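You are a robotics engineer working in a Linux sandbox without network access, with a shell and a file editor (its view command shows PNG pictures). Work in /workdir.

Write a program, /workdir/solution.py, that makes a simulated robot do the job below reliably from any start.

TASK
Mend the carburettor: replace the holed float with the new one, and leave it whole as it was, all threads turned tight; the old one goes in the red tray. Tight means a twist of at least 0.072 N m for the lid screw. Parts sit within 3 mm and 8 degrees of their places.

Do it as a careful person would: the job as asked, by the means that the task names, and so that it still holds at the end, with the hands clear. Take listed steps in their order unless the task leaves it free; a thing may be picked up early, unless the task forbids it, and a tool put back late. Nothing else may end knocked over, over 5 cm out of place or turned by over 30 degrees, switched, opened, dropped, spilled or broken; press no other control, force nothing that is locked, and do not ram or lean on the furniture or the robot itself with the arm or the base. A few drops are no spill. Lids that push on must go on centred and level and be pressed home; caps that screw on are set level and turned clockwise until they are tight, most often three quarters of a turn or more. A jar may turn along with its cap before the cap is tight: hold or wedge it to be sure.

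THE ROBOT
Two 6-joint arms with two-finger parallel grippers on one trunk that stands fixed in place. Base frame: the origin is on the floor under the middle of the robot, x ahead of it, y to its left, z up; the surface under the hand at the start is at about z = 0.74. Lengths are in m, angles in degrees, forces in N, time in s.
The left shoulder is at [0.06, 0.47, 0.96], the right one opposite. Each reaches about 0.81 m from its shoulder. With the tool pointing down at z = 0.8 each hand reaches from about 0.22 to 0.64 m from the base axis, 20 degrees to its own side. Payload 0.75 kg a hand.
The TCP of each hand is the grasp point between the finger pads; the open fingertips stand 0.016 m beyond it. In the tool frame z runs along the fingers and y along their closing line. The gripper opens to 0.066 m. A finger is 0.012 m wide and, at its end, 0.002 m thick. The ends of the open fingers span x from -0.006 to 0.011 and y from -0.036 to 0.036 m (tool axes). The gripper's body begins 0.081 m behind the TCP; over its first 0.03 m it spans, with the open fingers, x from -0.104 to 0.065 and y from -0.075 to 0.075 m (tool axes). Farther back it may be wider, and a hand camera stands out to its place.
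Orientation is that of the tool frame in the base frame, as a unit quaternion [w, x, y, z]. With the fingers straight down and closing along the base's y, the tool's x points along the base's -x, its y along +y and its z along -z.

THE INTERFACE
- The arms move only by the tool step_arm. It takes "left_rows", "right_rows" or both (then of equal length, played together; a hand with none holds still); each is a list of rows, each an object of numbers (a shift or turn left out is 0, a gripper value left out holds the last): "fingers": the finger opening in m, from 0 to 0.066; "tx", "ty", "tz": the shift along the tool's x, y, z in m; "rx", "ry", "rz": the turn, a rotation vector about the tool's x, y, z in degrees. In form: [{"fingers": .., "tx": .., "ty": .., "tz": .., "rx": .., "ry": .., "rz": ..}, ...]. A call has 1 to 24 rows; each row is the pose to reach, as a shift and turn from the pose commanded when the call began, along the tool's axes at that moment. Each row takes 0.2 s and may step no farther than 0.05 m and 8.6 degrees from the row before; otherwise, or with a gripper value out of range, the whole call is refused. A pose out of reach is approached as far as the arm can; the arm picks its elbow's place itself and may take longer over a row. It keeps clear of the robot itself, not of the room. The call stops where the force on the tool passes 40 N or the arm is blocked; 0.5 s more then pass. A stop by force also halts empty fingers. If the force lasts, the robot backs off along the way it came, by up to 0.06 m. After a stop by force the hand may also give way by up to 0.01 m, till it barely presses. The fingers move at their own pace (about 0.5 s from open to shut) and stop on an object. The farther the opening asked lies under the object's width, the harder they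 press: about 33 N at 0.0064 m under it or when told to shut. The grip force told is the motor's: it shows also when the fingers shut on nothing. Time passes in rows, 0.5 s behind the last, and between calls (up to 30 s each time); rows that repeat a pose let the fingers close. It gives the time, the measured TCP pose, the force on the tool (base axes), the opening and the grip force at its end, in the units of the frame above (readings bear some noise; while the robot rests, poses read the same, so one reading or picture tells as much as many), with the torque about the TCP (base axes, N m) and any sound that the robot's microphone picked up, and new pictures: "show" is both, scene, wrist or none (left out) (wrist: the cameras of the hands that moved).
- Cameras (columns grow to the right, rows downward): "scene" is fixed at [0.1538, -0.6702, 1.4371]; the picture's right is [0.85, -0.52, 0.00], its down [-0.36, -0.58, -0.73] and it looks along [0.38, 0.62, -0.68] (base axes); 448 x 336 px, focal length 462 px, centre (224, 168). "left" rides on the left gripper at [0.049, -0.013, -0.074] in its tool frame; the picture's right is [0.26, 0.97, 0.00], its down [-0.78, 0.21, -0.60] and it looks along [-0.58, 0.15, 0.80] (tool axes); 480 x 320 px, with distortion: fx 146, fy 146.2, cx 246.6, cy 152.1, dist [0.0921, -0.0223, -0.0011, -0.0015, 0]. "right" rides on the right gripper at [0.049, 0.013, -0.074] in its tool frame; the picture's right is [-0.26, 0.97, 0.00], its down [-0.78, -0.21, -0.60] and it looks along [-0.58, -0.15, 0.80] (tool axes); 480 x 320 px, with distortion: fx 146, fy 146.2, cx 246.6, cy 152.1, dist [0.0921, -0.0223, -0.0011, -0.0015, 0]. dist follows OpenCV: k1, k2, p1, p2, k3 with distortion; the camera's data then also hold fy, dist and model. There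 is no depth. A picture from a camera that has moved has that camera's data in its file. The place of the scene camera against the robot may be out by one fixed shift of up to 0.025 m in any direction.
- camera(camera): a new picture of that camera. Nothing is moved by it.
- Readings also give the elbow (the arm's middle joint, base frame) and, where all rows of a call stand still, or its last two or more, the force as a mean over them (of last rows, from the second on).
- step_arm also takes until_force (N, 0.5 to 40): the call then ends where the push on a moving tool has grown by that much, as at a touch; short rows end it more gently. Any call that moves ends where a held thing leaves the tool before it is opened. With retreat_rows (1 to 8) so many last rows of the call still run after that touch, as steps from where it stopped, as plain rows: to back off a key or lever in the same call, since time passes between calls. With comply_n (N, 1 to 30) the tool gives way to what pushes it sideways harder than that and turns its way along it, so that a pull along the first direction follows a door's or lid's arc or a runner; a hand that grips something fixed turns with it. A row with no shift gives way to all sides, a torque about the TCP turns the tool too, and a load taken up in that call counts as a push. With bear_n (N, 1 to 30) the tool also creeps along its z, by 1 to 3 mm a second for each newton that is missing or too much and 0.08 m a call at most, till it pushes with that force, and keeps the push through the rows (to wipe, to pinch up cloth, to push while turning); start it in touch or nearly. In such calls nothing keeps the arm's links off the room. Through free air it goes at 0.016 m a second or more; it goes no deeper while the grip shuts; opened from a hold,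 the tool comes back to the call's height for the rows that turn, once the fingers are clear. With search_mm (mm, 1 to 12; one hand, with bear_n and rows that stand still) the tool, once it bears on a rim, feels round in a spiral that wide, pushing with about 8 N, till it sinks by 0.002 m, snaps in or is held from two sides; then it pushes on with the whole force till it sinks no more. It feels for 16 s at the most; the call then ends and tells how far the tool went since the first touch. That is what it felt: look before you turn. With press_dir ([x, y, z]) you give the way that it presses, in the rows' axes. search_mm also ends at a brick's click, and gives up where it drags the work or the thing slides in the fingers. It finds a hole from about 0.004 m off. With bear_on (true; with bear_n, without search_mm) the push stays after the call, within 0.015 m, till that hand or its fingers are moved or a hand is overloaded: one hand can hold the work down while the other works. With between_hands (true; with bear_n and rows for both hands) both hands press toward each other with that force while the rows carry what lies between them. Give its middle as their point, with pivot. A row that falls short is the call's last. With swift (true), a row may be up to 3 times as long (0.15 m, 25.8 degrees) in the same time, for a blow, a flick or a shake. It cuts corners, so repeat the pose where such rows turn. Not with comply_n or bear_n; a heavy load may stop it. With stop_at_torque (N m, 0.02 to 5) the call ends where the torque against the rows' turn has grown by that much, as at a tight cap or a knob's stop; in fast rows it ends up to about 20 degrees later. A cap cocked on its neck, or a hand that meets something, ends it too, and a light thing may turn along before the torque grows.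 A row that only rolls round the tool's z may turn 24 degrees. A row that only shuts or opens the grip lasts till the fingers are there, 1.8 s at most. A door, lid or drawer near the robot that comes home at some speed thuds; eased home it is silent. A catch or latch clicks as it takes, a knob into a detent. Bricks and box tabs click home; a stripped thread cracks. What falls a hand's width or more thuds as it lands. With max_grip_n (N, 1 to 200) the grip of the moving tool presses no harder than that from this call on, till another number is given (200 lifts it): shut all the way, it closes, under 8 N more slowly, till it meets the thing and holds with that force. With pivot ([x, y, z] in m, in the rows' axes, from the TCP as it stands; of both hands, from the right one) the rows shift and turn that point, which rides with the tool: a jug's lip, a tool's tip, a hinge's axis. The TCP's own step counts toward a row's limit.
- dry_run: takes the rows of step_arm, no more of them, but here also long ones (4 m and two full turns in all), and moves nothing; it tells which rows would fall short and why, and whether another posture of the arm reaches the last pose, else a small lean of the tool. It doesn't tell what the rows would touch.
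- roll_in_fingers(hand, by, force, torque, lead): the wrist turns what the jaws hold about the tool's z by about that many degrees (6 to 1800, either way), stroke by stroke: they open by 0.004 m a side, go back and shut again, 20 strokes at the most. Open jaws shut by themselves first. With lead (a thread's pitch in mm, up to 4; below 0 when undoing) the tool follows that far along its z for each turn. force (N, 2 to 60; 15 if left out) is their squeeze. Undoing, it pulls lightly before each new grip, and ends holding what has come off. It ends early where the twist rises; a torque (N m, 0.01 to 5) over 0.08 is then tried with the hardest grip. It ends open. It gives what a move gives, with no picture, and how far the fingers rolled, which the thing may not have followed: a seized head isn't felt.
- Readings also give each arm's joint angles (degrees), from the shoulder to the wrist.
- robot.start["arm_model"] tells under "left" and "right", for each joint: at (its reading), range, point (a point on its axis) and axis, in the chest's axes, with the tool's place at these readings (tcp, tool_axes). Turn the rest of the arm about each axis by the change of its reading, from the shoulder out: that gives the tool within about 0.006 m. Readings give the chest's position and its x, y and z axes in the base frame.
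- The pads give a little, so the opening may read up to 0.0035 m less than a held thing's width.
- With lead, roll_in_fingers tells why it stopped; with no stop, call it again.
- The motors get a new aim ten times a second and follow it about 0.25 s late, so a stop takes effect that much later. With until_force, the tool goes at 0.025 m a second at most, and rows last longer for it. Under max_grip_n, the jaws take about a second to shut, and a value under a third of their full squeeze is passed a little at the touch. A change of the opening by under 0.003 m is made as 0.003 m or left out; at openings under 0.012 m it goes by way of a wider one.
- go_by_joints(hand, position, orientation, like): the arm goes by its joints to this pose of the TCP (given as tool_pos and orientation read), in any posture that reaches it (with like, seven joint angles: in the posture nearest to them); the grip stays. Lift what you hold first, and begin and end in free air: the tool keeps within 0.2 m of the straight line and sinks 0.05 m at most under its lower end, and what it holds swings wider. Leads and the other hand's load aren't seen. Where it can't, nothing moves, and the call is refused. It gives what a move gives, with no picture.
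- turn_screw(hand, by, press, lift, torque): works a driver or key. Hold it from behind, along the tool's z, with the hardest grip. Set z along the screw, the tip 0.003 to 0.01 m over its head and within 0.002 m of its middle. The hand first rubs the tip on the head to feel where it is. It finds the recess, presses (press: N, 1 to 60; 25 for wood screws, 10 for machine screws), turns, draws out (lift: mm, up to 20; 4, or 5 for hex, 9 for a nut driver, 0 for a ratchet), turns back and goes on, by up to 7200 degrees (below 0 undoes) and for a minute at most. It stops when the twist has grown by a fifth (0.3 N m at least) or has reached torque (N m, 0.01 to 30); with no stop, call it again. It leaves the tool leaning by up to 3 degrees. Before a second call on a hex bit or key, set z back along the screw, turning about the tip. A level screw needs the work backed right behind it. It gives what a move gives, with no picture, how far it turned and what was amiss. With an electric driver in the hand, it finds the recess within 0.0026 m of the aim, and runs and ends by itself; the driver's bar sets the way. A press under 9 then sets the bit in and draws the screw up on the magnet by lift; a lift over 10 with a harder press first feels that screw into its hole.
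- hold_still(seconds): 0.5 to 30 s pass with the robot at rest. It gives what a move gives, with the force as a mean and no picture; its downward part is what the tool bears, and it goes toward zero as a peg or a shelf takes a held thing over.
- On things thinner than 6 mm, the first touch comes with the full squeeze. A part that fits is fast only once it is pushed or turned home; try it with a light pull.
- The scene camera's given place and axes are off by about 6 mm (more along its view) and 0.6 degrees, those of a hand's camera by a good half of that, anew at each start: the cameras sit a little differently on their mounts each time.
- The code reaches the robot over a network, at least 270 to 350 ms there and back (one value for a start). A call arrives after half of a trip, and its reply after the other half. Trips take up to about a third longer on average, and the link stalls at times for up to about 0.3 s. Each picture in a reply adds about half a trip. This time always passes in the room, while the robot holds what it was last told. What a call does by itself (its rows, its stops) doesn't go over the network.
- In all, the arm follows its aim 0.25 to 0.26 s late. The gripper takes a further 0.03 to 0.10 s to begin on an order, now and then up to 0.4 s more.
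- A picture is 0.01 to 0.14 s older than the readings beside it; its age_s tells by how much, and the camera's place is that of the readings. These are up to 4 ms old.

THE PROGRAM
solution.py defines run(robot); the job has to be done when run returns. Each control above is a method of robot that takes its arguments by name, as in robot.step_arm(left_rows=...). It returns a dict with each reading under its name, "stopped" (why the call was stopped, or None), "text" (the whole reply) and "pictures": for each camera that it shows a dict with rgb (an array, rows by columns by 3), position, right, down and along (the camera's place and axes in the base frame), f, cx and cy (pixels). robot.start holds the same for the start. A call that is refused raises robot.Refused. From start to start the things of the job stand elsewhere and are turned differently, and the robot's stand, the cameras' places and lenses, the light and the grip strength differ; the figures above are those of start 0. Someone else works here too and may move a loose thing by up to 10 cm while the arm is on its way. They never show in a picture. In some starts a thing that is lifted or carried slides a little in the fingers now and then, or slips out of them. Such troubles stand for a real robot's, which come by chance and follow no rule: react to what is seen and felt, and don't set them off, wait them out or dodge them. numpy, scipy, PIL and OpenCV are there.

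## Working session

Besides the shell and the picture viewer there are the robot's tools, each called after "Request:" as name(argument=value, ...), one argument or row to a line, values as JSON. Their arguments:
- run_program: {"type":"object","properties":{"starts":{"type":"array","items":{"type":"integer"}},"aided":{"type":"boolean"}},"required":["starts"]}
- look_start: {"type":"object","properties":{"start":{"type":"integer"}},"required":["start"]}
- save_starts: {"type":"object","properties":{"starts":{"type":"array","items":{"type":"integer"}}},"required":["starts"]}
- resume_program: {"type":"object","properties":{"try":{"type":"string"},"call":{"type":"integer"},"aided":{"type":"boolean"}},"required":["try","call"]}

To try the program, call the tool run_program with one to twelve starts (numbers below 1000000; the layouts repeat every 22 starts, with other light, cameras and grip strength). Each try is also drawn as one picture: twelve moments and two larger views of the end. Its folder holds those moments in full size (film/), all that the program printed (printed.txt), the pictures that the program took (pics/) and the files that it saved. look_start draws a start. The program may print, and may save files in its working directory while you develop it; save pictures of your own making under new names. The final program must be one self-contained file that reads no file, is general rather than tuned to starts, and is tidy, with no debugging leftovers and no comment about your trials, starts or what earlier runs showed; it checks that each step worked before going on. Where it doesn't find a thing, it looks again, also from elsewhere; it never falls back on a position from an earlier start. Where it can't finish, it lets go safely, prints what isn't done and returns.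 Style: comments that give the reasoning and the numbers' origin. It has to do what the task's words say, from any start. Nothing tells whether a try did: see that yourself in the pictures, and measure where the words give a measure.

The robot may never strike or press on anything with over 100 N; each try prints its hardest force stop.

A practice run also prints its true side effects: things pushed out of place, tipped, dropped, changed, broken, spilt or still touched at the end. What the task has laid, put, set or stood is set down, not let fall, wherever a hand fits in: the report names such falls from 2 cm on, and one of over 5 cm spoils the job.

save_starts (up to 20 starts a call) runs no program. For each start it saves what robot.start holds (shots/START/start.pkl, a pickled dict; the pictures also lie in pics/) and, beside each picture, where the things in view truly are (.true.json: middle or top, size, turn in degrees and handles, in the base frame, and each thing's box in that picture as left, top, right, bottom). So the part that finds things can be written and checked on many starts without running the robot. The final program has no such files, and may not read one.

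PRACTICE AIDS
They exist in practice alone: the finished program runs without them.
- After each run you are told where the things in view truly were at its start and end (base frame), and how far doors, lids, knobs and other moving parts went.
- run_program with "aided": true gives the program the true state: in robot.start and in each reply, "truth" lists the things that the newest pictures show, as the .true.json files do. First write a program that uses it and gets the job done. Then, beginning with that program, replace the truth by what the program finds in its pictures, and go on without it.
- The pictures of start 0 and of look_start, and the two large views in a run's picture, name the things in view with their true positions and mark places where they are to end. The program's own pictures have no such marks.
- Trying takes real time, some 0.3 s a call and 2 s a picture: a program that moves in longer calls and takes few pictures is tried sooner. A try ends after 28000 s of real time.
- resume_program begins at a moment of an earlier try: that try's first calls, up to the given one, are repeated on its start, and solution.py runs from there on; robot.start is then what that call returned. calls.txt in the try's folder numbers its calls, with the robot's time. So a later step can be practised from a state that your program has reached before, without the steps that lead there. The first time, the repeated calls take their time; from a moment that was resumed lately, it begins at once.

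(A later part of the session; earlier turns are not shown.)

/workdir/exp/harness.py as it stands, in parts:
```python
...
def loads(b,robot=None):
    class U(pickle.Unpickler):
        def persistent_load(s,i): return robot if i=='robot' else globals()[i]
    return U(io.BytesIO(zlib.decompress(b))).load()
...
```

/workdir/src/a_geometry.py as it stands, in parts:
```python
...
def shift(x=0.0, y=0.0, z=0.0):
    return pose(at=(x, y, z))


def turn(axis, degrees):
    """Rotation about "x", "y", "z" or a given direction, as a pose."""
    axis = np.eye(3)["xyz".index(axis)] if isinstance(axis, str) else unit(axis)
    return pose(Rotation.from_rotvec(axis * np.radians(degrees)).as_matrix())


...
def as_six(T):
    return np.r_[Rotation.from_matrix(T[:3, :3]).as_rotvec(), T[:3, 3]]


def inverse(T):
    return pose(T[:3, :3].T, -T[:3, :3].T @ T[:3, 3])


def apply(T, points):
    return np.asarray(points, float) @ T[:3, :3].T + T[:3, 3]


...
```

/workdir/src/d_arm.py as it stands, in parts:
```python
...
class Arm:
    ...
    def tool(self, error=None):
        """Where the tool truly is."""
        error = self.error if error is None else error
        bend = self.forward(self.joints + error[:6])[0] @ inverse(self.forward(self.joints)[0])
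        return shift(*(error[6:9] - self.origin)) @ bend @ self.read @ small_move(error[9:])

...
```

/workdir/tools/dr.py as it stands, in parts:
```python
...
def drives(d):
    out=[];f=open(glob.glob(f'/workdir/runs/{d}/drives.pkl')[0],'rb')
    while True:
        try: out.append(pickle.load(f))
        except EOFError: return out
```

```bash
cd /workdir; cat src/a_geometry.py; cat src/b_vision.py; cp exp/harness_052.py exp/harness.py; cat exp/harness.py; cat tools/mk.py
```

```text
import copy
import itertools

import cv2
import numpy as np
from scipy.spatial import ConvexHull
from scipy.spatial.transform import Rotation

MM = 0.001


# ------------------------------------------------------------------ geometry

def pose(rot=np.eye(3), at=(0.0, 0.0, 0.0)):
    T = np.eye(4)
    T[:3, :3], T[:3, 3] = rot, at
    return T


def shift(x=0.0, y=0.0, z=0.0):
    return pose(at=(x, y, z))


def turn(axis, degrees):
    """Rotation about "x", "y", "z" or a given direction, as a pose."""
    axis = np.eye(3)["xyz".index(axis)] if isinstance(axis, str) else unit(axis)
    return pose(Rotation.from_rotvec(axis * np.radians(degrees)).as_matrix())


def small_move(six):
    """Pose from a rotation vector (radians) and a shift."""
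    return pose(Rotation.from_rotvec(six[:3]).as_matrix(), six[3:])


def as_six(T):
    return np.r_[Rotation.from_matrix(T[:3, :3]).as_rotvec(), T[:3, 3]]


def inverse(T):
    return pose(T[:3, :3].T, -T[:3, :3].T @ T[:3, 3])


def apply(T, points):
    return np.asarray(points, float) @ T[:3, :3].T + T[:3, 3]


def unit(v):
    v = np.asarray(v, float)
    return v / np.maximum(np.linalg.norm(v, axis=-1, keepdims=True), 1e-12)


def angle_of(T):
    return float(np.degrees(np.linalg.norm(as_six(T)[:3])))


def tilt_of(T):
    """Angle between the z axis of a pose and that of its frame, in degrees."""
    return float(np.degrees(np.arccos(np.clip(T[2, 2], -1, 1))))


def yaw_of(T):
    return float(np.degrees(np.arctan2(T[1, 0] - T[0, 1], T[0, 0] + T[1, 1])))


def wrap(degrees, period=360.0):
    return (degrees + period / 2) % period - period / 2


# ------------------------------------------------------------------ pictures

# Typical colours as (log red/green, log blue/green). Only differences between
# them are used, so brightness and a camera's colour cast drop out.
CHROMA = {
    "bench": (-0.17, -0.12), "blue": (-0.25, 0.30), "grey": (0.0, 0.03),
    "brass": (0.20, -0.85), "red": (1.00, -0.10), "wood": (0.17, -0.22),
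}


def chroma(rgb):
    logs = np.log(rgb + 10.0)  # the offset keeps the grain of dark pixels small
    return np.stack([logs[..., 0] - logs[..., 1], logs[..., 2] - logs[..., 1]], -1)


class Picture:
    """One picture with its lens, and the camera's place by the readings."""

    def __init__(self, data):
        self.rgb = np.asarray(data["rgb"], np.float32)
        self.focal = np.array([data["f"], data.get("fy", data["f"])], float)
        self.centre = np.array([data["cx"], data["cy"]], float)
        self.dist = np.array(data.get("dist", np.zeros(5)), float)
        self.size = np.array(self.rgb.shape[1::-1])
        u, _, vt = np.linalg.svd(np.stack([data["right"], data["down"], data["along"]], 1))
        self.read = pose(u @ vt, data["position"])

    def project(self, points):
        """Pixels of points given in the camera's frame."""
        depth = np.maximum(points[..., 2], 1e-4)
        x, y = points[..., 0] / depth, points[..., 1] / depth
        k1, k2, p1, p2, k3 = self.dist
        r2 = np.minimum(x * x + y * y, 4.0)  # the lens formula folds back beyond
        gain = 1 + r2 * (k1 + r2 * (k2 + r2 * k3))
        bent = [x * gain + 2 * p1 * x * y + p2 * (r2 + 2 * x * x),
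                y * gain + 2 * p2 * x * y + p1 * (r2 + 2 * y * y)]
        return np.stack(bent, -1) * self.focal + self.centre

    def rays(self, pixels):
        """Directions (with z = 1) of pixels in the camera's frame."""
        pixels = np.asarray(pixels, float)
        rays = np.concatenate([(pixels - self.centre) / self.focal, np.ones(pixels.shape[:-1] + (1,))], -1)
        for _ in range(8):
            rays[..., :2] += 0.9 * (pixels - self.project(rays)) / self.focal
        return rays

    def shows(self, pixels, margin=3):
        return np.all((pixels > margin) & (pixels < self.size - 1 - margin), -1)

    def sample(self, pixels, image=None):
        """Values at a two-dimensional array of pixels."""
        pixels = pixels.astype(np.float32)
        image = self.rgb if image is None else image
        return cv2.remap(image, pixels[..., 0], pixels[..., 1], cv2.INTER_LINEAR,
                         borderMode=cv2.BORDER_REPLICATE)

    def profiles(self, pixels, normals, offsets):
        """Colours across an edge, averaged over three pixels along it."""
        line = pixels[:, None] + normals[:, None] * offsets[None, :, None]
        along = (normals[:, ::-1] * (1, -1))[:, None]
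        return sum(self.sample(line + k * along) for k in (-1, 0, 1)) / 3


class Solid:
    """A convex piece of a thing, in the thing's frame.

    Its colour is a key of CHROMA, or None where it only hides what is behind.
    """

    def __init__(self, points, colour=None, outline=True):
        self.points = np.asarray(points, float) * MM
        self.colour = colour
        self.outline = outline and colour is not None
        self.planes = np.unique(ConvexHull(self.points).equations.round(7), axis=0)

    def depth(self, origin, rays):
        """How far along each ray the solid begins; infinite where it is missed."""
        slope = rays @ self.planes[:, :3].T
        room = -(self.planes[:, :3] @ origin + self.planes[:, 3])
        reach = room / np.where(np.abs(slope) < 1e-12, 1e-12, slope)
        enter = np.where(slope < 0, reach, 0.0).max(1)
        leave = np.where(slope >= 0, reach, np.inf).min(1)
        return np.where(enter < leave, enter, np.inf)


def ring(radius, z, x=0.0, y=0.0, sides=32, phase=0.0):
    a = np.radians(phase) + np.arange(sides) * 2 * np.pi / sides
    return np.c_[x + radius * np.cos(a), y + radius * np.sin(a), np.full(sides, float(z))]


def drum(radius, low, high, x=0.0, y=0.0, sides=32, phase=0.0):
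    return np.vstack([ring(radius, z, x, y, sides, phase) for z in (low, high)])


def box(xs, ys, zs):
    return np.array([(x, y, z) for x in xs for y in ys for z in zs], float)


def first_hits(rays, solids):
    """Index of the solid that each ray meets first, or -1. Solids: (solid, pose in camera)."""
    depths = [solid.depth(inverse(T)[:3, 3], rays @ T[:3, :3]) for solid, T in solids]
    return np.where(np.isfinite(np.min(depths, 0)), np.argmin(depths, 0), -1), np.min(depths, 0)


def silhouette(picture, solid, T, spacing):
    """Samples on the outline of a solid at pose T: corner pairs, shares between them, normals."""
    points = apply(T, solid.points)
    if points[:, 2].min() < 0.005:
        return np.zeros((0, 2), int), np.zeros(0), np.zeros((0, 2))
    flat = points[:, :2] / points[:, 2:]
    hull = ConvexHull(flat).vertices
    pairs = np.c_[hull, np.roll(hull, -1)]
    lengths = np.linalg.norm(flat[pairs[:, 1]] - flat[pairs[:, 0]], axis=1) * picture.focal[0]
    ends = np.cumsum(lengths)
    at = np.linspace(0, ends[-1], int(np.clip(ends[-1] / spacing, 12, 400)), endpoint=False) + 1e-6
    side = np.searchsorted(ends, at)
    pairs, share = pairs[side], 1 - (ends[side] - at) / lengths[side]
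    a, b = points[pairs[:, 0]], points[pairs[:, 1]]
    spot = a + (b - a) * share[:, None]
    along = unit(picture.project(spot + 1e-5 * unit(b - a)) - picture.project(spot))
    return pairs, share, along[:, ::-1] * (1, -1)


def on_solid(solid, pairs, share):
    a, b = solid.points[pairs[:, 0]], solid.points[pairs[:, 1]]
    return a + (b - a) * share[:, None]


def peak_offsets(curves, index, step):
    """Where between the samples the peak at each index lies, by a parabola."""
    rows = np.arange(len(index))
    a, b, c = curves[rows, index - 1], curves[rows, index], curves[rows, index + 1]
    return step * np.clip(0.5 * (a - c) / np.minimum(a - 2 * b + c, -1e-9), -1, 1)


def find_edges(picture, pixels, normals, contrast, reach):
    """Offsets along the normals to where the colour changes by about `contrast`.

    Chroma picks the right edge, since shadows and highlights hardly show in it.
    Blur biases chroma toward the darker side, so the exact place is then taken
    from the plain colours, which blur mixes evenly.
    """
    offsets = np.arange(-reach - 4, reach + 4.01, 0.5)
    colours = picture.profiles(pixels, normals, offsets)
    size = np.linalg.norm(contrast, axis=1)
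    inner = (chroma(colours) * (contrast / size[:, None] ** 2)[:, None]).sum(2)
    inner = cv2.blur(inner, (3, 1))
    drop = np.zeros_like(inner)
    drop[:, 3:-3] = inner[:, :-6] - inner[:, 6:]
    liking = np.where(np.abs(offsets) <= reach, 1 - 0.4 * (offsets / reach) ** 2, 0)
    index = np.argmax(np.maximum(drop, 0) * liking + 1e-9 * liking, 1)
    rows = np.arange(len(index))
    found = drop[rows, index] > 0.22
    step = unit(colours[rows, index - 4] - colours[rows, index + 4])
    mixed = (colours * step[:, None]).sum(2)
    fall = np.zeros_like(mixed)
    fall[:, 2:-2] = mixed[:, :-4] - mixed[:, 4:]
    near = np.abs(offsets[None] - offsets[index][:, None]) <= 1.01
    index = np.argmax(np.where(near, fall, -np.inf), 1)
    return offsets[index] + peak_offsets(fall, index, 0.5), found


def outline_points(picture, solids, count, reach, spacing=3.0):
    """Match the outlines of the first `count` solids with edges in the picture.

    Only stretches count that are in sight and stand against another colour.
    Returns, for each such sample, its solid, corner pair and share, the pixel
    of the matching edge, the normal there, and whether an edge was found.
    """
    parts = []
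    for k, (solid, T) in enumerate(solids[:count]):
        if solid.outline:
            pairs, share, normals = silhouette(picture, solid, T, spacing)
            parts.append((np.full(len(share), k), pairs, share, normals, apply(T, on_solid(solid, pairs, share))))
    owner, pairs, share, normals, points = (np.concatenate(column) for column in zip(*parts))
    pixels = picture.project(points)
    colours = np.array([CHROMA.get(solid.colour, (np.nan, np.nan)) for solid, _ in solids] + [CHROMA["bench"]])
    good = picture.shows(pixels, 5)
    if good.any():
        inside, _ = first_hits(picture.rays(pixels - 0.7 * normals), solids)
        deeper, _ = first_hits(picture.rays(pixels - 2.0 * normals), solids)
        outside, behind = first_hits(picture.rays(pixels + 0.7 * normals), solids)
        farther, _ = first_hits(picture.rays(pixels + 2.5 * normals), solids)
        contrast = colours[owner] - colours[outside]
        good &= (inside == owner) & (behind > points[:, 2] - 0.002) & (np.linalg.norm(contrast, axis=1) > 0.1)
        good &= np.all(colours[deeper] == colours[owner], 1) & np.all(colours[farther] == colours[outside], 1)
    owner, pairs, share, normals, pixels = (a[good] for a in (owner, pairs, share, normals, pixels))
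    if not good.any():
        return owner, pairs, share, pixels, normals, np.zeros(0, bool)
    offsets, found = find_edges(picture, pixels, normals, contrast[good], reach)
    return owner, pairs, share, pixels + normals * offsets[:, None], normals, found


class Fit:
    """Outcome of laying a model on a picture."""

    def __init__(self, values, information, pull, matched, seen):
        self.values = values            # the fitted unknowns
        self.information = information  # what the edges alone tell of them ...
        self.pull = pull                # ... as normal equations about `values`
        self.matched = matched          # outline samples with an edge within a pixel
        self.seen = seen                # outline samples in sight
        self.share = matched / max(seen, 1)


def robust_steps(misses, values, prior, scale, steps=4):
    """Gauss-Newton steps on pixel misses, with Cauchy weights against wrong matches."""
    for _ in range(steps):
        miss = misses(values)
        slopes = np.array([(misses(values + 1e-6 * e) - miss) / 1e-6 for e in np.eye(len(values))]).T
        # Neighbouring samples err alike, so about four of them count as one.
        weighted = slopes.T / (4 * (scale ** 2 + miss ** 2))
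        information, pull = weighted @ slopes, -weighted @ miss
        step = np.linalg.solve(information + prior, pull - prior @ values)
        values = values + step
    return values, information, pull - information @ step


def fit_model(picture, solids, place, spread, others=(), reaches=(4, 3, 2), spacing=3.0):
    """Fit the unknowns of place(unknowns), the pose of `solids` in the camera's frame.

    The unknowns are expected about zero with covariance (or deviations) `spread`.
    `others` are solids with known poses that hide the model or stand behind it.
    """
    spread = np.asarray(spread, float)
    prior = np.linalg.inv(spread if spread.ndim == 2 else np.diag(spread ** 2))
    values = np.zeros(len(prior))
    for reach in reaches:
        scene = [(solid, place(values)) for solid in solids] + list(others)
        owner, pairs, share, edges, normals, found = outline_points(picture, scene, len(solids), reach, spacing)
        if found.sum() < 5:
            return Fit(values, np.zeros_like(prior), np.zeros_like(values), 0, len(found))
        points = np.zeros((len(owner), 3))
        for k in set(owner):
            points[owner == k] = on_solid(solids[k], pairs[owner == k], share[owner == k])

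        def misses(v):
            return ((picture.project(apply(place(v), points)) - edges) * normals).sum(1)[found]

        values, information, pull = robust_steps(misses, values, prior, max(0.4, reach / 5))
    return Fit(values, information, pull, int((np.abs(misses(values)) < 1).sum()), len(found))


def colour_names(picture, camera):
    """For each pixel, the key of CHROMA that it comes nearest to.

    The colour cast is taken from the bench, which fills most of the view under the camera.
    """
    shades = chroma(cv2.GaussianBlur(picture.rgb, (0, 0), 0.7))
    steps = np.arange(-0.25, 0.25, 0.01)
    ground = np.stack(np.meshgrid(steps, steps, [0.0]), -1).reshape(-1, 3) + np.r_[camera[:2, 3], 0]
    pixels = picture.project(apply(inverse(camera), ground))
    samples = picture.sample(pixels[None], shades)[0][picture.shows(pixels)]
    samples = samples[samples.sum(1) < -0.08]  # greenish ones only
    bench = np.array(CHROMA["bench"])
    for radius in (0.2, 0.12, 0.07, 0.07):
        near = np.linalg.norm(samples - bench, axis=1) < radius
        if near.any():
            bench = np.median(samples[near], 0)
    palette = np.array(list(CHROMA.values())) - CHROMA["bench"] + bench
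    return np.array(list(CHROMA))[np.argmin(np.linalg.norm(shades[:, :, None] - palette, axis=3), 2)]


def patches(picture, camera, mask, height, gap=1):
    """Lay each patch of a mask on a level plane: gives its pose (x along it), length and width.

    Patches less than `gap` pixels apart count as one.
    """
    mask = cv2.morphologyEx(mask.astype(np.uint8), cv2.MORPH_OPEN, np.ones((3, 3), np.uint8))
    count, index = cv2.connectedComponents(cv2.dilate(mask, np.ones((gap, gap), np.uint8)))
    for k in range(1, count):
        rays = picture.rays(np.argwhere((index == k) & (mask > 0))[:, ::-1]) @ camera[:3, :3].T
        if len(rays) >= 15 and unit(rays)[:, 2].max() < -0.15:
            points = camera[:3, 3] + rays * (height - camera[2, 3]) / rays[:, 2:]
            (x, y), (length, width), yaw = cv2.minAreaRect(points[:, :2].astype(np.float32))
            if width > length:
                length, width, yaw = width, length, yaw + 90
            yield shift(x, y) @ turn("z", yaw), length, width


def colour_share(picture, names, solids, count):
    """How much of what should be in sight of the first `count` solids has their colour."""
    points = np.vstack([apply(T, s.points.mean(0) + share * (s.points - s.points.mean(0)))
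                        for s, T in solids[:count] for share in (0.4, 0.8)])
    pixels = picture.project(points)
    pixels = pixels[picture.shows(pixels) & (points[:, 2] > 0)]
    if len(pixels) == 0:
        return 0.0
    owner, _ = first_hits(picture.rays(pixels), solids)
    own = (owner >= 0) & (owner < count)
    columns, rows = pixels[own].round().astype(int).T
    return np.sum(names[rows, columns] == [solids[k][0].colour for k in owner[own]]) / max(own.sum(), 1)


# ======================= development harness (not part of the final program)
import pickle, io, base64, zlib, functools, traceback
np.set_printoptions(precision=1, suppress=True, linewidth=220)
class H: truth=[]; n=0; time=0; origin=None; pics=0; job=None; depth=0
class Counted:
    def __init__(s,robot): s.__dict__['r']=robot
    def __getattr__(s,k):
        v=getattr(s.r,k)
        if k in('start','Refused'): return v
        def f(**a):
            H.n+=1; r=v(**a); H.time=r.get('time',H.time); H.reply=r
            if r.get('truth') and k=='camera': H.truth=r['truth']
            if k!='camera' and (r.get('sound') or (r.get('stopped') and 'until_force' not in a)): say('!!',r.get('sound'),r.get('stopped'))
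            return r
        return f
def say(*a): print(f'{H.n:4d} {H.time:6.0f} '+' '*H.depth,*a)
def mm(T): return (T[:3,3]*1000).round(1)
def show(T): return f"{mm(T)} yaw {yaw_of(T@DOWN):.0f} lean {tilt_of(T@DOWN):.1f}"
TN={'lid':'float chamber lid','holed float':'holed float','new float':'new float','screw block':'screw block','red tray':'red tray','left screw':'lid screw','right screw':'lid screw'}
MID={'lid':17,'holed float':26,'new float':26,'screw block':6,'red tray':11,'left screw':-2.7,'right screw':-2.7}
def vs(thing,T):
    if T is None: return 'None'
    c=apply(T,(0,0,MID[thing.name]*MM))*1000
    s=f'{thing.name} est {c} y{yaw_of(T):.0f} t{tilt_of(T):.0f}'
    ts=[t for t in H.truth if t['name']==TN[thing.name] and 'centre' in t]
    if ts and H.origin is not None:
        t=min(ts,key=lambda t:np.linalg.norm((np.array(t['centre'])-H.origin)*1000-c))
        s+=f" ERR {c-(np.array(t['centre'])-H.origin)*1000} true y{t['yaw']:.0f} t{t['tilt']}"
    return s
def after(cls,name,f):
    g=getattr(cls,name)
    @functools.wraps(g)
    def w(*a,**k):
        r=g(*a,**k); f(r,*a,**k); return r
    setattr(cls,name,w)
def traced(cls,name):
    g=getattr(cls,name)
    @functools.wraps(g)
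    def w(s,*a,**k):
        say('>',name,*[getattr(x,'name',getattr(x,'hand',x if isinstance(x,(int,float)) else '')) for x in a]); H.depth+=1
        try: return g(s,*a,**k)
        finally: H.depth-=1
    setattr(cls,name,w)
_look=Arm.look
def look(arm):
    p=_look(arm); p.before=arm.tool(); p.n=H.n
    cv2.imwrite(f'p{H.n:04d}.png',p.rgb[:,:,::-1].astype(np.uint8))
    if H.origin is None:
        for t in H.truth:
            if t['name']=='float chamber lid' and 'centre' in t: H.origin=np.r_[t['centre'][:2],.74]
    return p
Arm.look=look
def dumps(obj):
    class P(pickle.Pickler):
        def persistent_id(s,o):
            if isinstance(o,Counted): return 'robot'
            if isinstance(o,type) and globals().get(o.__name__) is o: return o.__name__
    b=io.BytesIO(); P(b).dump(obj); return zlib.compress(b.getvalue())
def loads(b,robot=None):
    class U(pickle.Unpickler):
        def persistent_load(s,i): return robot if i=='robot' else globals()[i]
    return U(io.BytesIO(zlib.decompress(b))).load()
def on_locate(f,b,arm,p,reaches): p.fit=f
after(Bench,'locate',on_locate)
def on_look(p,b,arm):
    say('look',arm.hand[0],show(arm.tool()),f'{p.fit.matched}/{p.fit.seen}',p.located,'corr',(arm.tool()-p.before)[:3,3]*1000,round(angle_of(inverse(p.before)@arm.tool()),1))
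    open(f'p{H.n:04d}.st','wb').write(dumps((b,arm,{k:v for k,v in p.__dict__.items() if k not in('rgb','names','fit')},H.truth,H.origin)))
after(Bench,'look',on_look)
after(Bench,'find_carburettor',lambda r,b,arm:say('carb',r,arm.hand,(arm.origin-arm.error[6:9])*1000,arm.error[:6]))
after(Bench,'spot',lambda r,b,arm,p,t:say('spot',r,vs(t,t.pose) if r else t.name))
after(Bench,'fit_hold',lambda r,b,arm,p:say('hold',r,apply(arm.held.hold,(0,0,arm.held.grip_height))*1000,vs(arm.held,arm.tool()@arm.held.hold)))
def on_lift(r,b,arm,p,h):
    s=b.screws[int(h[1,3]>0)]; say('lift',None if r is None else round(r*1000,1),'expected',round(s.lift*1000,1),vs(s,h@shift(z=r or 0)))
after(Bench,'head_lift',on_lift)
after(Bench,'check_lid',lambda r,b,arm:say('lid check',r,vs(b.lid,b.lid.pose)))
after(Job,'straddle',lambda r,j,arm,s,h:say('straddle',r,(apply(arm.tool(),s.pad)-h[:3,3])*1000))
def on_sw(r,j,arm,s,deg,f,pace=20.):
    off=(apply(arm.tool(),s.pad)-j.bench.lid_hole(s)[:3,3])*1000; t=tilt_of(arm.tool()@DOWN)
    H.sw.append(np.r_[f>0,np.linalg.norm(off[:2]),off[2],t,r])
    if VERB or not r and f: say('sw',r,round(deg),off,round(t,1),arm.opening)
H.sw=[]
after(Job,'swivel',on_sw)
def sw_stats():
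    a=np.array(H.sw); H.sw=[]
    for o in (1,0):
        b=a[a[:,0]==o] if len(a) else []
        if len(b): say('   sw','open' if o else 'shut',len(b),'ok',int(b[:,4].sum()),'xy',np.percentile(b[:,1],[50,90]),'z',np.percentile(b[:,2],[0,50,90,100]),'tilt',np.percentile(b[:,3],[50,100]))
VERB=0
def on_wind(r,j,arm,s,sense,n,pace=20):
    if H.origin is not None and (pace<20 or n==8):
        arm.robot.camera(camera=arm.hand); say('  wound',round(arm.grip,1),vs(s,j.bench.lid_hole(s)))
after(Job,'wind',on_wind)
after(Bench,'free_spot',lambda r,b,t,a:say('free',None if r is None else mm(r)))
after(Job,'lower',lambda r,j,arm,T:say('lowered',round(r*1000,1),'miss',arm.miss(T)[3:]*1000))
after(Job,'grip',lambda r,j,arm,t,T:say('grip',arm.opening,arm.grip,show(arm.tool()),apply(t.hold,(0,0,t.grip_height))*1000))
after(Job,'draw_out',lambda r,j,arm,s:say('draw',r,arm.opening,show(arm.tool())))
_fm=fit_mount
def fit_mount(n,s):
    r=_fm(n,s); say('mount',(r[0]-n)[:3,3]*1000,round(r[1],2)); return r
for n in 'use park calibrate pick set_down set_aside put_in_tray fit_in move_aside plant wind release free_hand'.split():
    if n!='use': traced(Job,n)
traced(Bench,'search')
_settle=Arm.settle
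def settle(arm,T,*a,**k):
    n=H.n; r=_settle(arm,T,*a,**k)
    if not r: say('unsettled',H.n-n,arm.miss(T)[3:]*1000,np.degrees(arm.miss(T)[:3]))
    return r
Arm.settle=settle
_move=Arm.move
def move(arm,T,fingers=None,pace=.025,**k):
    before=arm.tool(); r=_move(arm,T,fingers,pace,**k)
    if arm.held is not None and isinstance(arm.held,Screw) and pace==.002:
        tip=lambda T:apply(T@arm.held.hold,(0,0,-.01))*1000
        say('peck from',tip(before)-tip(T),'to',tip(arm.tool())-tip(T))
    return r
Arm.move=move
CP=None; STOP=99
_run=run
def run(robot):
    robot=Counted(robot)
    if CP: job,k0,H.n,H.origin=loads(base64.b64decode(CP),robot)
    else: job,k0=Job(robot),0
    H.job=job
    try:
        for k,step in enumerate(job.steps()):
            if k<k0: continue
            if k>=STOP: return
            open(f'cp{k:02d}_{H.n}.st','wb').write(dumps((job,k,H.n,H.origin)))
            say('=====',k,step[0]); job.persist(*step[1:]); sw_stats()
        say('DONE')
    except (Failure,robot.Refused) as e:
        say('FAILED',repr(e)); print(traceback.format_exc()[-900:])
    job.free_hand(); job.park(job.arm)
_drive=Arm.drive
def drive(arm,path,leads,fingers=None,touching=False,**k):
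    j,l,b,T=arm.joints,arm.lead.copy(),arm.read,arm.tool()
    r=_drive(arm,path,leads,fingers,touching,**k)
    g=arm.joints
    with open('drives.pkl','ab') as f: pickle.dump(dict(n=H.n,hand=arm.hand,j=j,lead=l,path=np.array(path),leads=np.array(leads),gone=(arm.joints if g is None else g)-j,touch=touching,stop=r['stopped'],held=arm.held and arm.held.name,T0=T,T1=arm.tool(),f=r[arm.hand+'_ft_force'],k=k),f)
    return r
Arm.drive=drive
import sys,glob,base64
s=''.join(open(f).read() for f in sorted(glob.glob('/workdir/src/*.py')))
a=sys.argv[1:]
if a!=['final']:
    s+=open('/workdir/exp/harness.py').read()
    for x in a:
        if x.endswith('.st'): s+=f"CP={base64.b64encode(open(x,'rb').read())!r}\n"
        elif '=' in x: s+=x+'\n'
        else: s+=open(f'/workdir/exp/{x}.py').read()
open('/workdir/solution.py','w').write(s); compile(s,'s','exec')
```

```bash
cd /workdir; ls runs | tail -30; ls runs/052_start1 | grep -v '^p0' | head -30; grep -n "=====" runs/052_start1/printed.txt; awk '/===== 7/,0' runs/052_start1/printed.txt | cut -c1-200 | head -90
```

```text
038_start44
039_start0
040_start0
041_start0
042_start0
043_start0
044_start0
045_start0
046_start0
047_start0
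048_start1
048_start18
048_start2
048_start44
049_start0
049_start1
049_start18
049_start44
050_start1
050_start18
051_start1
051_start44
052_start1
052_start19
052_start2
052_start7
053_start15
053_start2
053_start4
053_start9
calls.txt
cp00_0.st
cp01_23.st
cp02_114.st
cp03_213.st
cp04_243.st
cp05_264.st
cp06_344.st
cp07_366.st
cp08_388.st
drives.pkl
film
film.png
pics
printed.txt
solution.py
1:   0      0  ===== 0 find the carburettor and the parts
21:  23     38  ===== 1 take the right screw out
55: 114    243  ===== 2 take the left screw out
90: 213    481  ===== 3 lift the lid off
106: 243    532  ===== 4 put the holed float in the red tray
118: 264    573  ===== 5 put the new float in the chamber
160: 344    722  ===== 6 put the lid back on
176: 366    761  ===== 7 put the left screw back
191: 388    802  ===== 8 put the right screw back
212:    say('=====',k,step[0]); job.persist(*step[1:]); sw_stats()
 366    761  ===== 7 put the left screw back
 370    770  look r [  -4.  -178.9   77.8] yaw 90 lean 0.9 49/55 True corr [-0.1 -0.3 -0.6] 0.3
 370    770  spot True screw block est [  -2.  -162.5    5.6] y-81 t0 ERR [-1.  -0.5 -0.4] true y-81 t0
 372    772  look r [  -2.3 -178.8   42.9] yaw 90 lean 0.5 37/53 True corr [-0.1 -0.2 -0.3] 0.1
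 372    772  spot True screw block est [  -2.4 -162.6    5.2] y-81 t0 ERR [-1.4 -0.6 -0.8] true y-81 t0
 374    777  lowered -1.6 miss [ 0.8  1.4 -1.6]
 374    777  straddle True [1.5 0.8 2.1]
 375    778  grip 0.0076 33.2 [   3.9 -175.2   27.3] yaw 90 lean 1.0 [5.2 0.  9.6]
 376    781  > plant right left screw 
 380    788   look r [ -1.6  34.2 114.9] yaw 90 lean 1.4 166/168 True corr [-0.5 -0.3  0.1] 0.2
 382    791   look r [ 0.2 35.7 94.4] yaw 90 lean 0.3 162/165 True corr [-0.1 -0.   0.3] 0.1
 382    791   hold True [3.6 0.1 9.3] left screw est [ 0.  32.  78.7] y-81 t1 ERR [ 0.  -1.   0.7] true y113 t1
 385    796   peck from [-0.3 -0.3  8.2] to [ 0.  -0.8 -0.5]
 386    798   peck from [ 0.  -0.8  3.5] to [ 0.  -0.7  3.3]
 386    798   > release right
 388    802  ===== 8 put the right screw back
 392    809  look r [  -6.7 -142.9   81.2] yaw 90 lean 0.0 36/46 True corr [-0.1 -0.4 -0.5] 0.2
 392    809  spot True screw block est [   0.3 -161.8    5.3] y-80 t0 ERR [-1.7 -0.8 -0.7] true y-80 t0
 394    812  look r [  -3.8 -141.6   43.4] yaw 90 lean 0.2 41/61 True corr [ 0.  -0.2 -0.5] 0.2
 394    812  spot True screw block est [   0.  -162.1    5.4] y-80 t0 ERR [-2.  -1.1 -0.6] true y-80 t0
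 395    815  lowered -2.3 miss [-1.4 -0.9 -2.3]
 395    815  straddle True [-0.9 -1.4  1.4]
 396    816  grip 0.008 32.8 [  -3.7 -142.5   26.9] yaw 90 lean 0.1 [1.8 0.  9.1]
 397    819  > plant right right screw 
 401    826   look r [  0.1 -29.5 136.7] yaw 90 lean 0.5 94/95 True corr [-0.  -0.2 -0.1] 0.1
 403    829   look r [ -0.5 -29.3  95.4] yaw 90 lean 0.2 92/95 True corr [-0.1  0.   0.1] 0.1
 403    829   hold True [2.3 0.4 9.9] right screw est [ -0.8 -31.6  79.1] y-80 t0 ERR [ 0.2 -0.6 -0.9] true y-110 t14
Trying again: the right screw slipped out of the fingers.
 405    833  > free_hand
 407    837  > plant right right screw 
Traceback (most recent call last):
  File "solution.py", line 1786, in run
    say('=====',k,step[0]); job.persist(*step[1:]); sw_stats()
                            ~~~~~~~~~~~^^^^^^^^^^^
  File "solution.py", line 1187, in persist
    return step(*arguments)
  File "solution.py", line 1568, in put_back
    self.plant(screw.arm, screw, self.bench.lid_hole)
    ~~~~~~~~~~^^^^^^^^^^^^^^^^^^^^^^^^^^^^^^^^^^^^^^^
  File "solution.py", line 1698, in w
    try: return g(s,*a,**k)
                ~^^^^^^^^^^
  File "solution.py", line 1495, in plant
    arm.travel(target(0.045))
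               ~~~~~~^^^^^^^
  File "solution.py", line 1484, in target
    return arm.within_reach(self.holding_at(arm, T, -90 * arm.side), apply(screw.hold, (0, 0, -SHANK * MM)))
                            ~~~~~~~~~~~~~~~^^^^^^^^^^^^^^^^^^^^^^^^
  File "solution.py", line 1279, in holding_at
    tool = T @ inverse(arm.held.hold)
                       ^^^^^^^^^^^^^
AttributeError: 'NoneType' object has no attribute 'hold'
```

```bash
cd /workdir; cat tools/dr.py tools/ed.py tools/st.py; cat tools/t7.py | head -40; cat py
```

```text
from st import *
def drives(d):
    out=[];f=open(glob.glob(f'/workdir/runs/{d}/drives.pkl')[0],'rb')
    while True:
        try: out.append(pickle.load(f))
        except EOFError: return out
def sub(f,a,b):
    f='/workdir/'+f; s=open(f).read(); assert s.count(a)==1,(f,a,s.count(a)); open(f,'w').write(s.replace(a,b))
def between(f,a,b,new):
    f='/workdir/'+f; s=open(f).read(); assert s.count(a)==1,(f,a,s.count(a)); i=s.index(a); j=s.index(b,i) if b else len(s); open(f,'w').write(s[:i]+new+s[j:])
import sys; sys.path.insert(0,'/workdir/tools')
from core import *
import io,zlib
def loads(b,robot=None):
    class U(pickle.Unpickler):
        def persistent_load(s,i): return robot if i=='robot' else globals()[i]
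    return U(io.BytesIO(zlib.decompress(b))).load()
def state(run,n):
    f=glob.glob(f'/workdir/runs/{run:03d}_*/p{n:04d}.st')[0]
    b,arm,attrs,truth,origin=loads(open(f,'rb').read())
    p=Picture.__new__(Picture); p.__dict__.update(attrs); p.rgb=cv2.imread(f[:-2]+'png')[:,:,::-1].astype(np.float32)
    p.names=colour_names(p,arm.camera())
    return b,arm,p,truth,origin
def around(p,T,r=30):
    u,v=p.project(T[:3,3][None])[0].astype(int)
    return (max(u-r,0),max(v-r,0),u+r,v+r)
exec(open('tools/core.py').read())
import json
class R: pass
def lean(arm,p,pad):
    b=np.array(p[:2])-arm.pivots[0,:2]; yaw=np.degrees(np.arctan2(b[1],b[0]))
    for l in range(0,60,2):
        if arm.posture(shift(*p)@turn('z',yaw)@turn('y',-l)@DOWN@shift(*-np.array(pad))) is not None: return l
    return 99
for s in range(20):
    st=load(f'shots/{s}/start.pkl'); r=R(); r.start=st
    A={h:Arm(r,h) for h in('right','left')}
    T={}
    for c in('scene','left','right'):
        j=json.load(open(f'shots/{s}/pics/000_{c}.true.json'))
        for t in (j if isinstance(j,list) else j.get('things',j)):
            if 'centre' in t or 'middle' in t: T[t['name']]=t
    T.setdefault('screw block',dict(centre=[.57,0,0],yaw=0)); g=lambda n:np.array(T[n].get('centre',T[n].get('middle')))[:2]
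    c=g('float chamber lid'); out=f'{s:2d} {c}'
    for n,p,z,pad in [('scrR',c+(0,-.031),.09,(.003,0,.014)),('scrL',c+(0,.031),.09,(.003,0,.014)),('carb',c,.115,(.002,0,.009)),('float',g('new float'),.06,(.002,0,.009)),('tray',g('red tray'),.07,(.002,0,.009)),('block',g('screw block'),.035,(.003,0,.014))]:
        out+=f' {n} '+'/'.join(f'{lean(a,np.r_[p,z],pad):2d}' for a in A.values())
    print(out,'| block',((g('screw block')-c)*1000).round(),T['screw block']['yaw'],'leaf',((g('carburettor leaflet')-c)*1000-(96,0)).round() if 'carburettor leaflet' in T else None)
#!/bin/bash
cd /workdir; PYTHONPATH=/workdir/tools:$PYTHONPATH exec python "$@"
```

```bash
cd /workdir; cat > /tmp/x1.py <<'E'
from dr import *
np.set_printoptions(precision=1,suppress=True,linewidth=200)
import re,glob,os
for run in sorted(glob.glob('/workdir/runs/0[45]*')):
    d=os.path.basename(run)
    if not os.path.exists(run+'/drives.pkl'): continue
    L=open(run+'/printed.txt').read().split('\n')
    D=drives(d)
    for i,l in enumerate(L):
        if ' grip 0.00' in l:
            n=int(l.split()[0])
            h=[x for x in L[i:i+8] if 'hold' in x]
            print(d,l[:110]); print('      ',h[0][-60:] if h else None)
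            for x in D:
                if n-1<=x['n']<=n+1:
                    print('         ',x['n'],'d',(x['T1']-x['T0'])[:3,3]*1000,'rot',np.degrees(as_six(x['T1']@inverse(x['T0']))[:3]),'f',x['f'],'lead',x['lead'])
E
./py /tmp/x1.py | cut -c1-170 | head -120
```

```text
052_start1  375    778  grip 0.0076 33.2 [   3.9 -175.2   27.3] yaw 90 lean 1.0 [5.2 0.  9.6]
       t [ 0.  32.  78.7] y-81 t1 ERR [ 0.  -1.   0.7] true y113 t1
          374 d [  0.9   0.7 -15.9] rot [-0.2  0.3  0.1] f [-6.0, -2.9, 3.8] lead [ 0.  -0.   0.1 -0.   0.   0.1]
          376 d [-1.  -1.2 19.1] rot [-0.3  0.7  0.2] f [-1.2, -0.6, -4.3] lead [ 0.4  0.6 -0.1 -0.1 -0.4  0.2]
052_start1  396    816  grip 0.008 32.8 [  -3.7 -142.5   26.9] yaw 90 lean 0.1 [1.8 0.  9.1]
       0.8 -31.6  79.1] y-80 t0 ERR [ 0.2 -0.6 -0.9] true y-110 t14
          395 d [ -0.2  -1.2 -16.6] rot [-0.  0. -0.] f [1.4, 0.4, 5.5] lead [-0.2  0.7 -0.9 -0.   0.1  0.2]
          397 d [-0.4 -0.6 19.2] rot [ 0.1  0.1 -0.2] f [1.5, 1.2, -3.9] lead [ 0.1  0.8  0.1 -0.  -0.3 -0. ]
052_start19  388    821  grip 0.0078 33.4 [-95.3 -20.5  26.3] yaw -90 lean 0.2 [4.  0.  8.6]
        est [-0.2 29.  81.9] y-2 t0 ERR [-0.2  1.  -0.1] true y9 t5
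          387 d [ -0.3   0.4 -16.6] rot [ 0.1 -0.1 -0.1] f [-3.8, 5.8, 7.4] lead [ 0.   0.   0.2  0.  -0.1  0.1]
          389 d [-0.3  0.7 15.4] rot [ 0.5  0.2 -0.1] f [2.3, -4.8, -3.0] lead [-0.2  0.7  0.6  0.2 -0.4 -0.1]
052_start19  410    865  grip 0.0078 33.1 [-130.   -14.8   25.9] yaw 90 lean 0.3 [2.3 0.  8.5]
       [  0.1 -33.7  74.4] y-1 t0 ERR [ 0.1 -0.7 -0.6] true y78 t15
          409 d [  0.1  -1.5 -15.6] rot [-0.4 -0.4 -0.1] f [-0.5, -2.2, 5.7] lead [-0.  -0.  -0.  -0.1  0.1  0.4]
          411 d [-1.2  0.4 15.3] rot [-0.2  0.5 -0. ] f [0.3, 1.1, -3.9] lead [ 0.3  0.8  0.3  0.1 -0.   0.1]
052_start7  389    831  grip 0.008 24.0 [  45.8 -121.2   27.6] yaw 90 lean 0.3 [4.5 0.  8.7]
        est [-0.9 30.1 80.7] y-85 t0 ERR [0.1 0.1 0.7] true y114 t2
          388 d [  0.2   1.3 -16.2] rot [-0.1  0.1  0.2] f [-5.6, -3.7, 2.5] lead [-0.   0.  -0.   0.1  0.   0.2]
          390 d [-2.1 -1.1 15.5] rot [-0.4  0.7 -0. ] f [-0.6, 0.8, -3.8] lead [ 0.3  0.6 -0.2 -0.4 -0.4  0.4]
052_start7  462    942  grip 0.008 23.7 [ 41.1 -85.8  27.4] yaw 90 lean 0.2 [4.7 0.  8.4]
        -0.9 -31.5  81.6] y-86 t0 ERR [-0.9 -0.5  0.6] true y134 t1
          461 d [ -0.2   0.6 -17. ] rot [0.  0.1 0.1] f [-8.2, -4.8, 2.5] lead [ 0.   0.7 -0.  -0.2 -0.   0. ]
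          463 d [-0.7 -0.1 17.9] rot [ 0.2  0.2 -0. ] f [3.3, 2.1, -4.0] lead [ 0.3  0.7 -0.5 -0.3 -0.1  0.2]
```

```bash
cd /workdir; cat > /tmp/x2.py <<'E'
from dr import *
np.set_printoptions(precision=1,suppress=True,linewidth=200)
import re,glob,os
for d,ns in (('052_start1',range(105,404)),('052_start19',range(100,430)),('052_start7',range(100,480))):
    print(d); last=None
    for n in ns:
        f=f'/workdir/runs/{d}/p{n:04d}.st'
        if not os.path.exists(f): continue
        b,arm,attrs,truth,origin=loads(open(f,'rb').read())
        blk=[t for t in truth if t['name']=='screw block']
        out=[]
        for t in truth:
            if t['name']=='lid screw' and 'centre' in t:
                c=(np.array(t['centre'])-origin)*1000
                if c[2]<40 and blk:
                    B=shift(*(np.array(blk[0]['centre'])-origin))@turn('z',blk[0]['yaw'])
                    out.append(('blk',(apply(inverse(B),c/1000)*1000).round(1).tolist(),t['tilt']))
                elif c[2]>70:
                    out.append(('held',(apply(inverse(arm.tool()),c/1000)*1000).round(1).tolist(),t['tilt'],round(arm.opening*1000,1)))
        if out and out!=last: print(n,out)
        last=out
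print([t for t in truth if t['name'] in('lid screw','screw block')])
E
./py /tmp/x2.py | cut -c1-400 | awk 'NR<110'
```

```text
052_start1
106 [('blk', [-18.2, -0.1, 22.0], 1)]
205 [('blk', [-18.1, 0.8, 6.0], 0)]
207 [('blk', [19.6, -4.1, 16.0], 0), ('blk', [-18.1, 0.8, 6.0], 0)]
239 [('blk', [-18.1, 0.8, 5.0], 0)]
280 [('blk', [-18.1, 0.8, 5.0], 0)]
283 [('blk', [18.4, 1.1, 5.0], 0), ('blk', [-18.1, 0.8, 5.0], 0)]
318 [('blk', [-18.1, 0.8, 5.0], 0)]
331 [('blk', [18.4, 1.1, 5.0], 0), ('blk', [-18.1, 0.8, 5.0], 0)]
370 [('blk', [18.4, 1.1, 5.0], 0), ('blk', [-18.1, 0.8, 5.0], 0)]
380 [('held', [3.1, 0.1, 15.9], 2, 7.6)]
382 [('held', [2.7, 0.1, 16.4], 1, 7.6)]
392 [('blk', [-18.2, 0.2, 6.0], 0)]
401 [('held', [-61.0, -0.4, 66.3], 0, 8.0), ('held', [1.4, 1.0, 15.8], 14, 8.0)]
403 [('held', [-60.4, -0.6, 25.2], 0, 8.0), ('held', [1.6, 0.5, 15.4], 14, 8.0)]
052_start19
138 [('held', [2.5, -0.2, 13.8], 2, 7.8)]
140 [('blk', [18.0, -1.0, 24.0], 1)]
161 [('blk', [18.0, -1.7, 6.0], 0)]
267 [('blk', [-19.0, 1.7, 22.0], 1), ('blk', [18.0, -1.7, 6.0], 0)]
280 [('blk', [-18.0, 1.7, 5.0], 0), ('blk', [19.0, -0.7, 5.0], 0)]
297 [('blk', [19.0, -0.7, 5.0], 0)]
305 [('blk', [-18.0, 1.7, 5.0], 0), ('blk', [19.0, -0.7, 5.0], 0)]
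328 [('blk', [19.0, -0.7, 5.0], 0)]
338 [('blk', [-18.0, 1.7, 5.0], 0), ('blk', [19.0, -0.7, 5.0], 0)]
393 [('held', [1.7, 0.6, 15.1], 5, 7.8), ('blk', [17.0, 0.6, 6.0], 19)]
395 [('held', [2.0, 0.3, 14.9], 5, 7.8), ('blk', [17.0, 0.6, 6.0], 19)]
405 [('held', [-43.7, -131.9, 7.7], 0, 13.7), ('blk', [17.0, 0.6, 6.0], 19)]
407 [('held', [-45.8, -130.6, -29.3], 0, 13.7), ('blk', [17.0, 0.6, 6.0], 19)]
415 [('held', [-60.5, -2.2, 54.8], 0, 7.8), ('held', [1.1, -1.7, 17.7], 15, 7.8)]
417 [('held', [-60.4, -0.3, 20.1], 0, 7.8), ('held', [3.7, 0.1, 15.6], 15, 7.8)]
052_start7
103 [('blk', [-17.0, 0.8, 23.0], 1)]
197 [('held', [6.0, 3.0, 39.2], 0, 14.1)]
222 [('blk', [18.2, 1.1, 22.0], 1), ('blk', [-18.0, 0.9, 6.0], 0)]
236 [('blk', [-17.0, 0.8, 5.0], 0)]
249 [('blk', [18.2, 1.1, 5.0], 0), ('blk', [-17.0, 0.8, 5.0], 0)]
298 [('blk', [-17.0, 0.8, 5.0], 0)]
332 [('blk', [18.2, 1.1, 5.0], 0), ('blk', [-17.0, 0.8, 5.0], 0)]
334 [('blk', [-17.0, 0.8, 5.0], 0)]
346 [('blk', [18.2, 1.1, 5.0], 0), ('blk', [-17.0, 0.8, 5.0], 0)]
361 [('blk', [18.2, 1.1, 5.0], 0)]
372 [('blk', [-17.0, 0.8, 5.0], 0)]
383 [('blk', [18.2, 1.1, 5.0], 0), ('blk', [-17.0, 0.8, 5.0], 0)]
394 [('held', [4.7, 0.4, 15.0], 1, 8.0)]
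396 [('held', [4.8, 0.3, 15.8], 2, 8.0)]
415 [('held', [4.7, 0.4, 15.6], 3, 8.0)]
434 [('held', [4.9, 0.1, 15.3], 2, 8.0)]
457 [('blk', [-17.9, 1.6, 6.0], 0)]
467 [('held', [4.6, -0.4, 16.2], 2, 8.0)]
469 [('held', [-57.6, -0.0, 27.1], 0, 8.0), ('held', [4.4, -0.7, 15.9], 1, 8.0)]
[{'name': 'lid screw', 'centre': [0.483, -0.059, 0.81], 'size': [0.009, 0.009, 0.015], 'yaw': 116.0, 'tilt': 0, 'foot_top_z': [0.803, 0.818]}, {'name': 'lid screw', 'centre': [0.483, -0.121, 0.821], 'size': [0.009, 0.009, 0.015], 'yaw': 134.0, 'tilt': 1, 'foot_top_z': [0.813, 0.829]}, {'name': 'screw block', 'centre': [0.526, -0.198, 0.746], 'size': [0.07, 0.032, 0.012], 'yaw': -86.0, 'tilt': 0, '
```

```bash
cd /workdir; sed -n '396,408p' runs/052_start1/calls.txt | cut -c1-330; cat > /tmp/x3.py <<'E'
from dr import *
np.set_printoptions(precision=1,suppress=True,linewidth=200)
for x in drives('052_start1'):
    if x['n']>=396: print(x['n'],(x['T0'])[:3,3]*1000,(x['T1'])[:3,3]*1000,x['f'],x['held'],x['stop'])
E
./py /tmp/x3.py
```

```text
396 816.5 s step_arm
397 819.4 s step_arm
398 821.8 s step_arm
399 824.2 s step_arm
400 826.0 s step_arm
401 826.3 s camera
402 829.2 s step_arm
403 829.5 s camera
404 831.0 s step_arm
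405 833.2 s step_arm
406 834.6 s step_arm
407 836.9 s step_arm
397 [  -3.7 -142.5   26.9] [  -4.1 -143.1   46.1] [1.5, 1.2, -3.9] right screw None
398 [  -4.1 -143.1   46.1] [  -6.3 -144.9  162.1] [-0.5, 0.4, -3.6] right screw None
399 [  -6.3 -144.9  162.1] [ -0.1 -30.2 165.4] [-8.5, -6.8, -1.1] right screw None
400 [ -0.1 -30.2 165.4] [  0.1 -29.3 136.8] [2.1, 0.5, 2.5] right screw None
402 [  0.1 -29.5 136.7] [ -0.4 -29.3  95.3] [1.1, 0.6, 2.4] right screw None
404 [ -0.5 -29.3  95.4] [ -0.1 -28.7  94.7] [-1.6, 0.5, 1.2] right screw None
407 [ -0.7 -28.7  85.4] [ -3.9 -32.   91.9] [-0.4, 0.4, -4.3] None None
```

```bash
cd /workdir; ./py - <<'E'
import cv2,numpy as np
ims=[]
for d,n in (('052_start1',382),('052_start1',394),('052_start1',401),('052_start1',403),('052_start19',407),('052_start19',417)):
    im=cv2.imread(f'runs/{d}/p{n:04d}.png')
    c=im[110:210,170:320] if d=='052_start1' else im[110:210,170:320]
    ims.append(cv2.resize(c,None,fx=4,fy=4,interpolation=cv2.INTER_CUBIC))
cv2.imwrite('view/a.png',np.vstack([np.hstack(ims[:3]),np.hstack(ims[3:])]))
E
```

```text
(no output)
```

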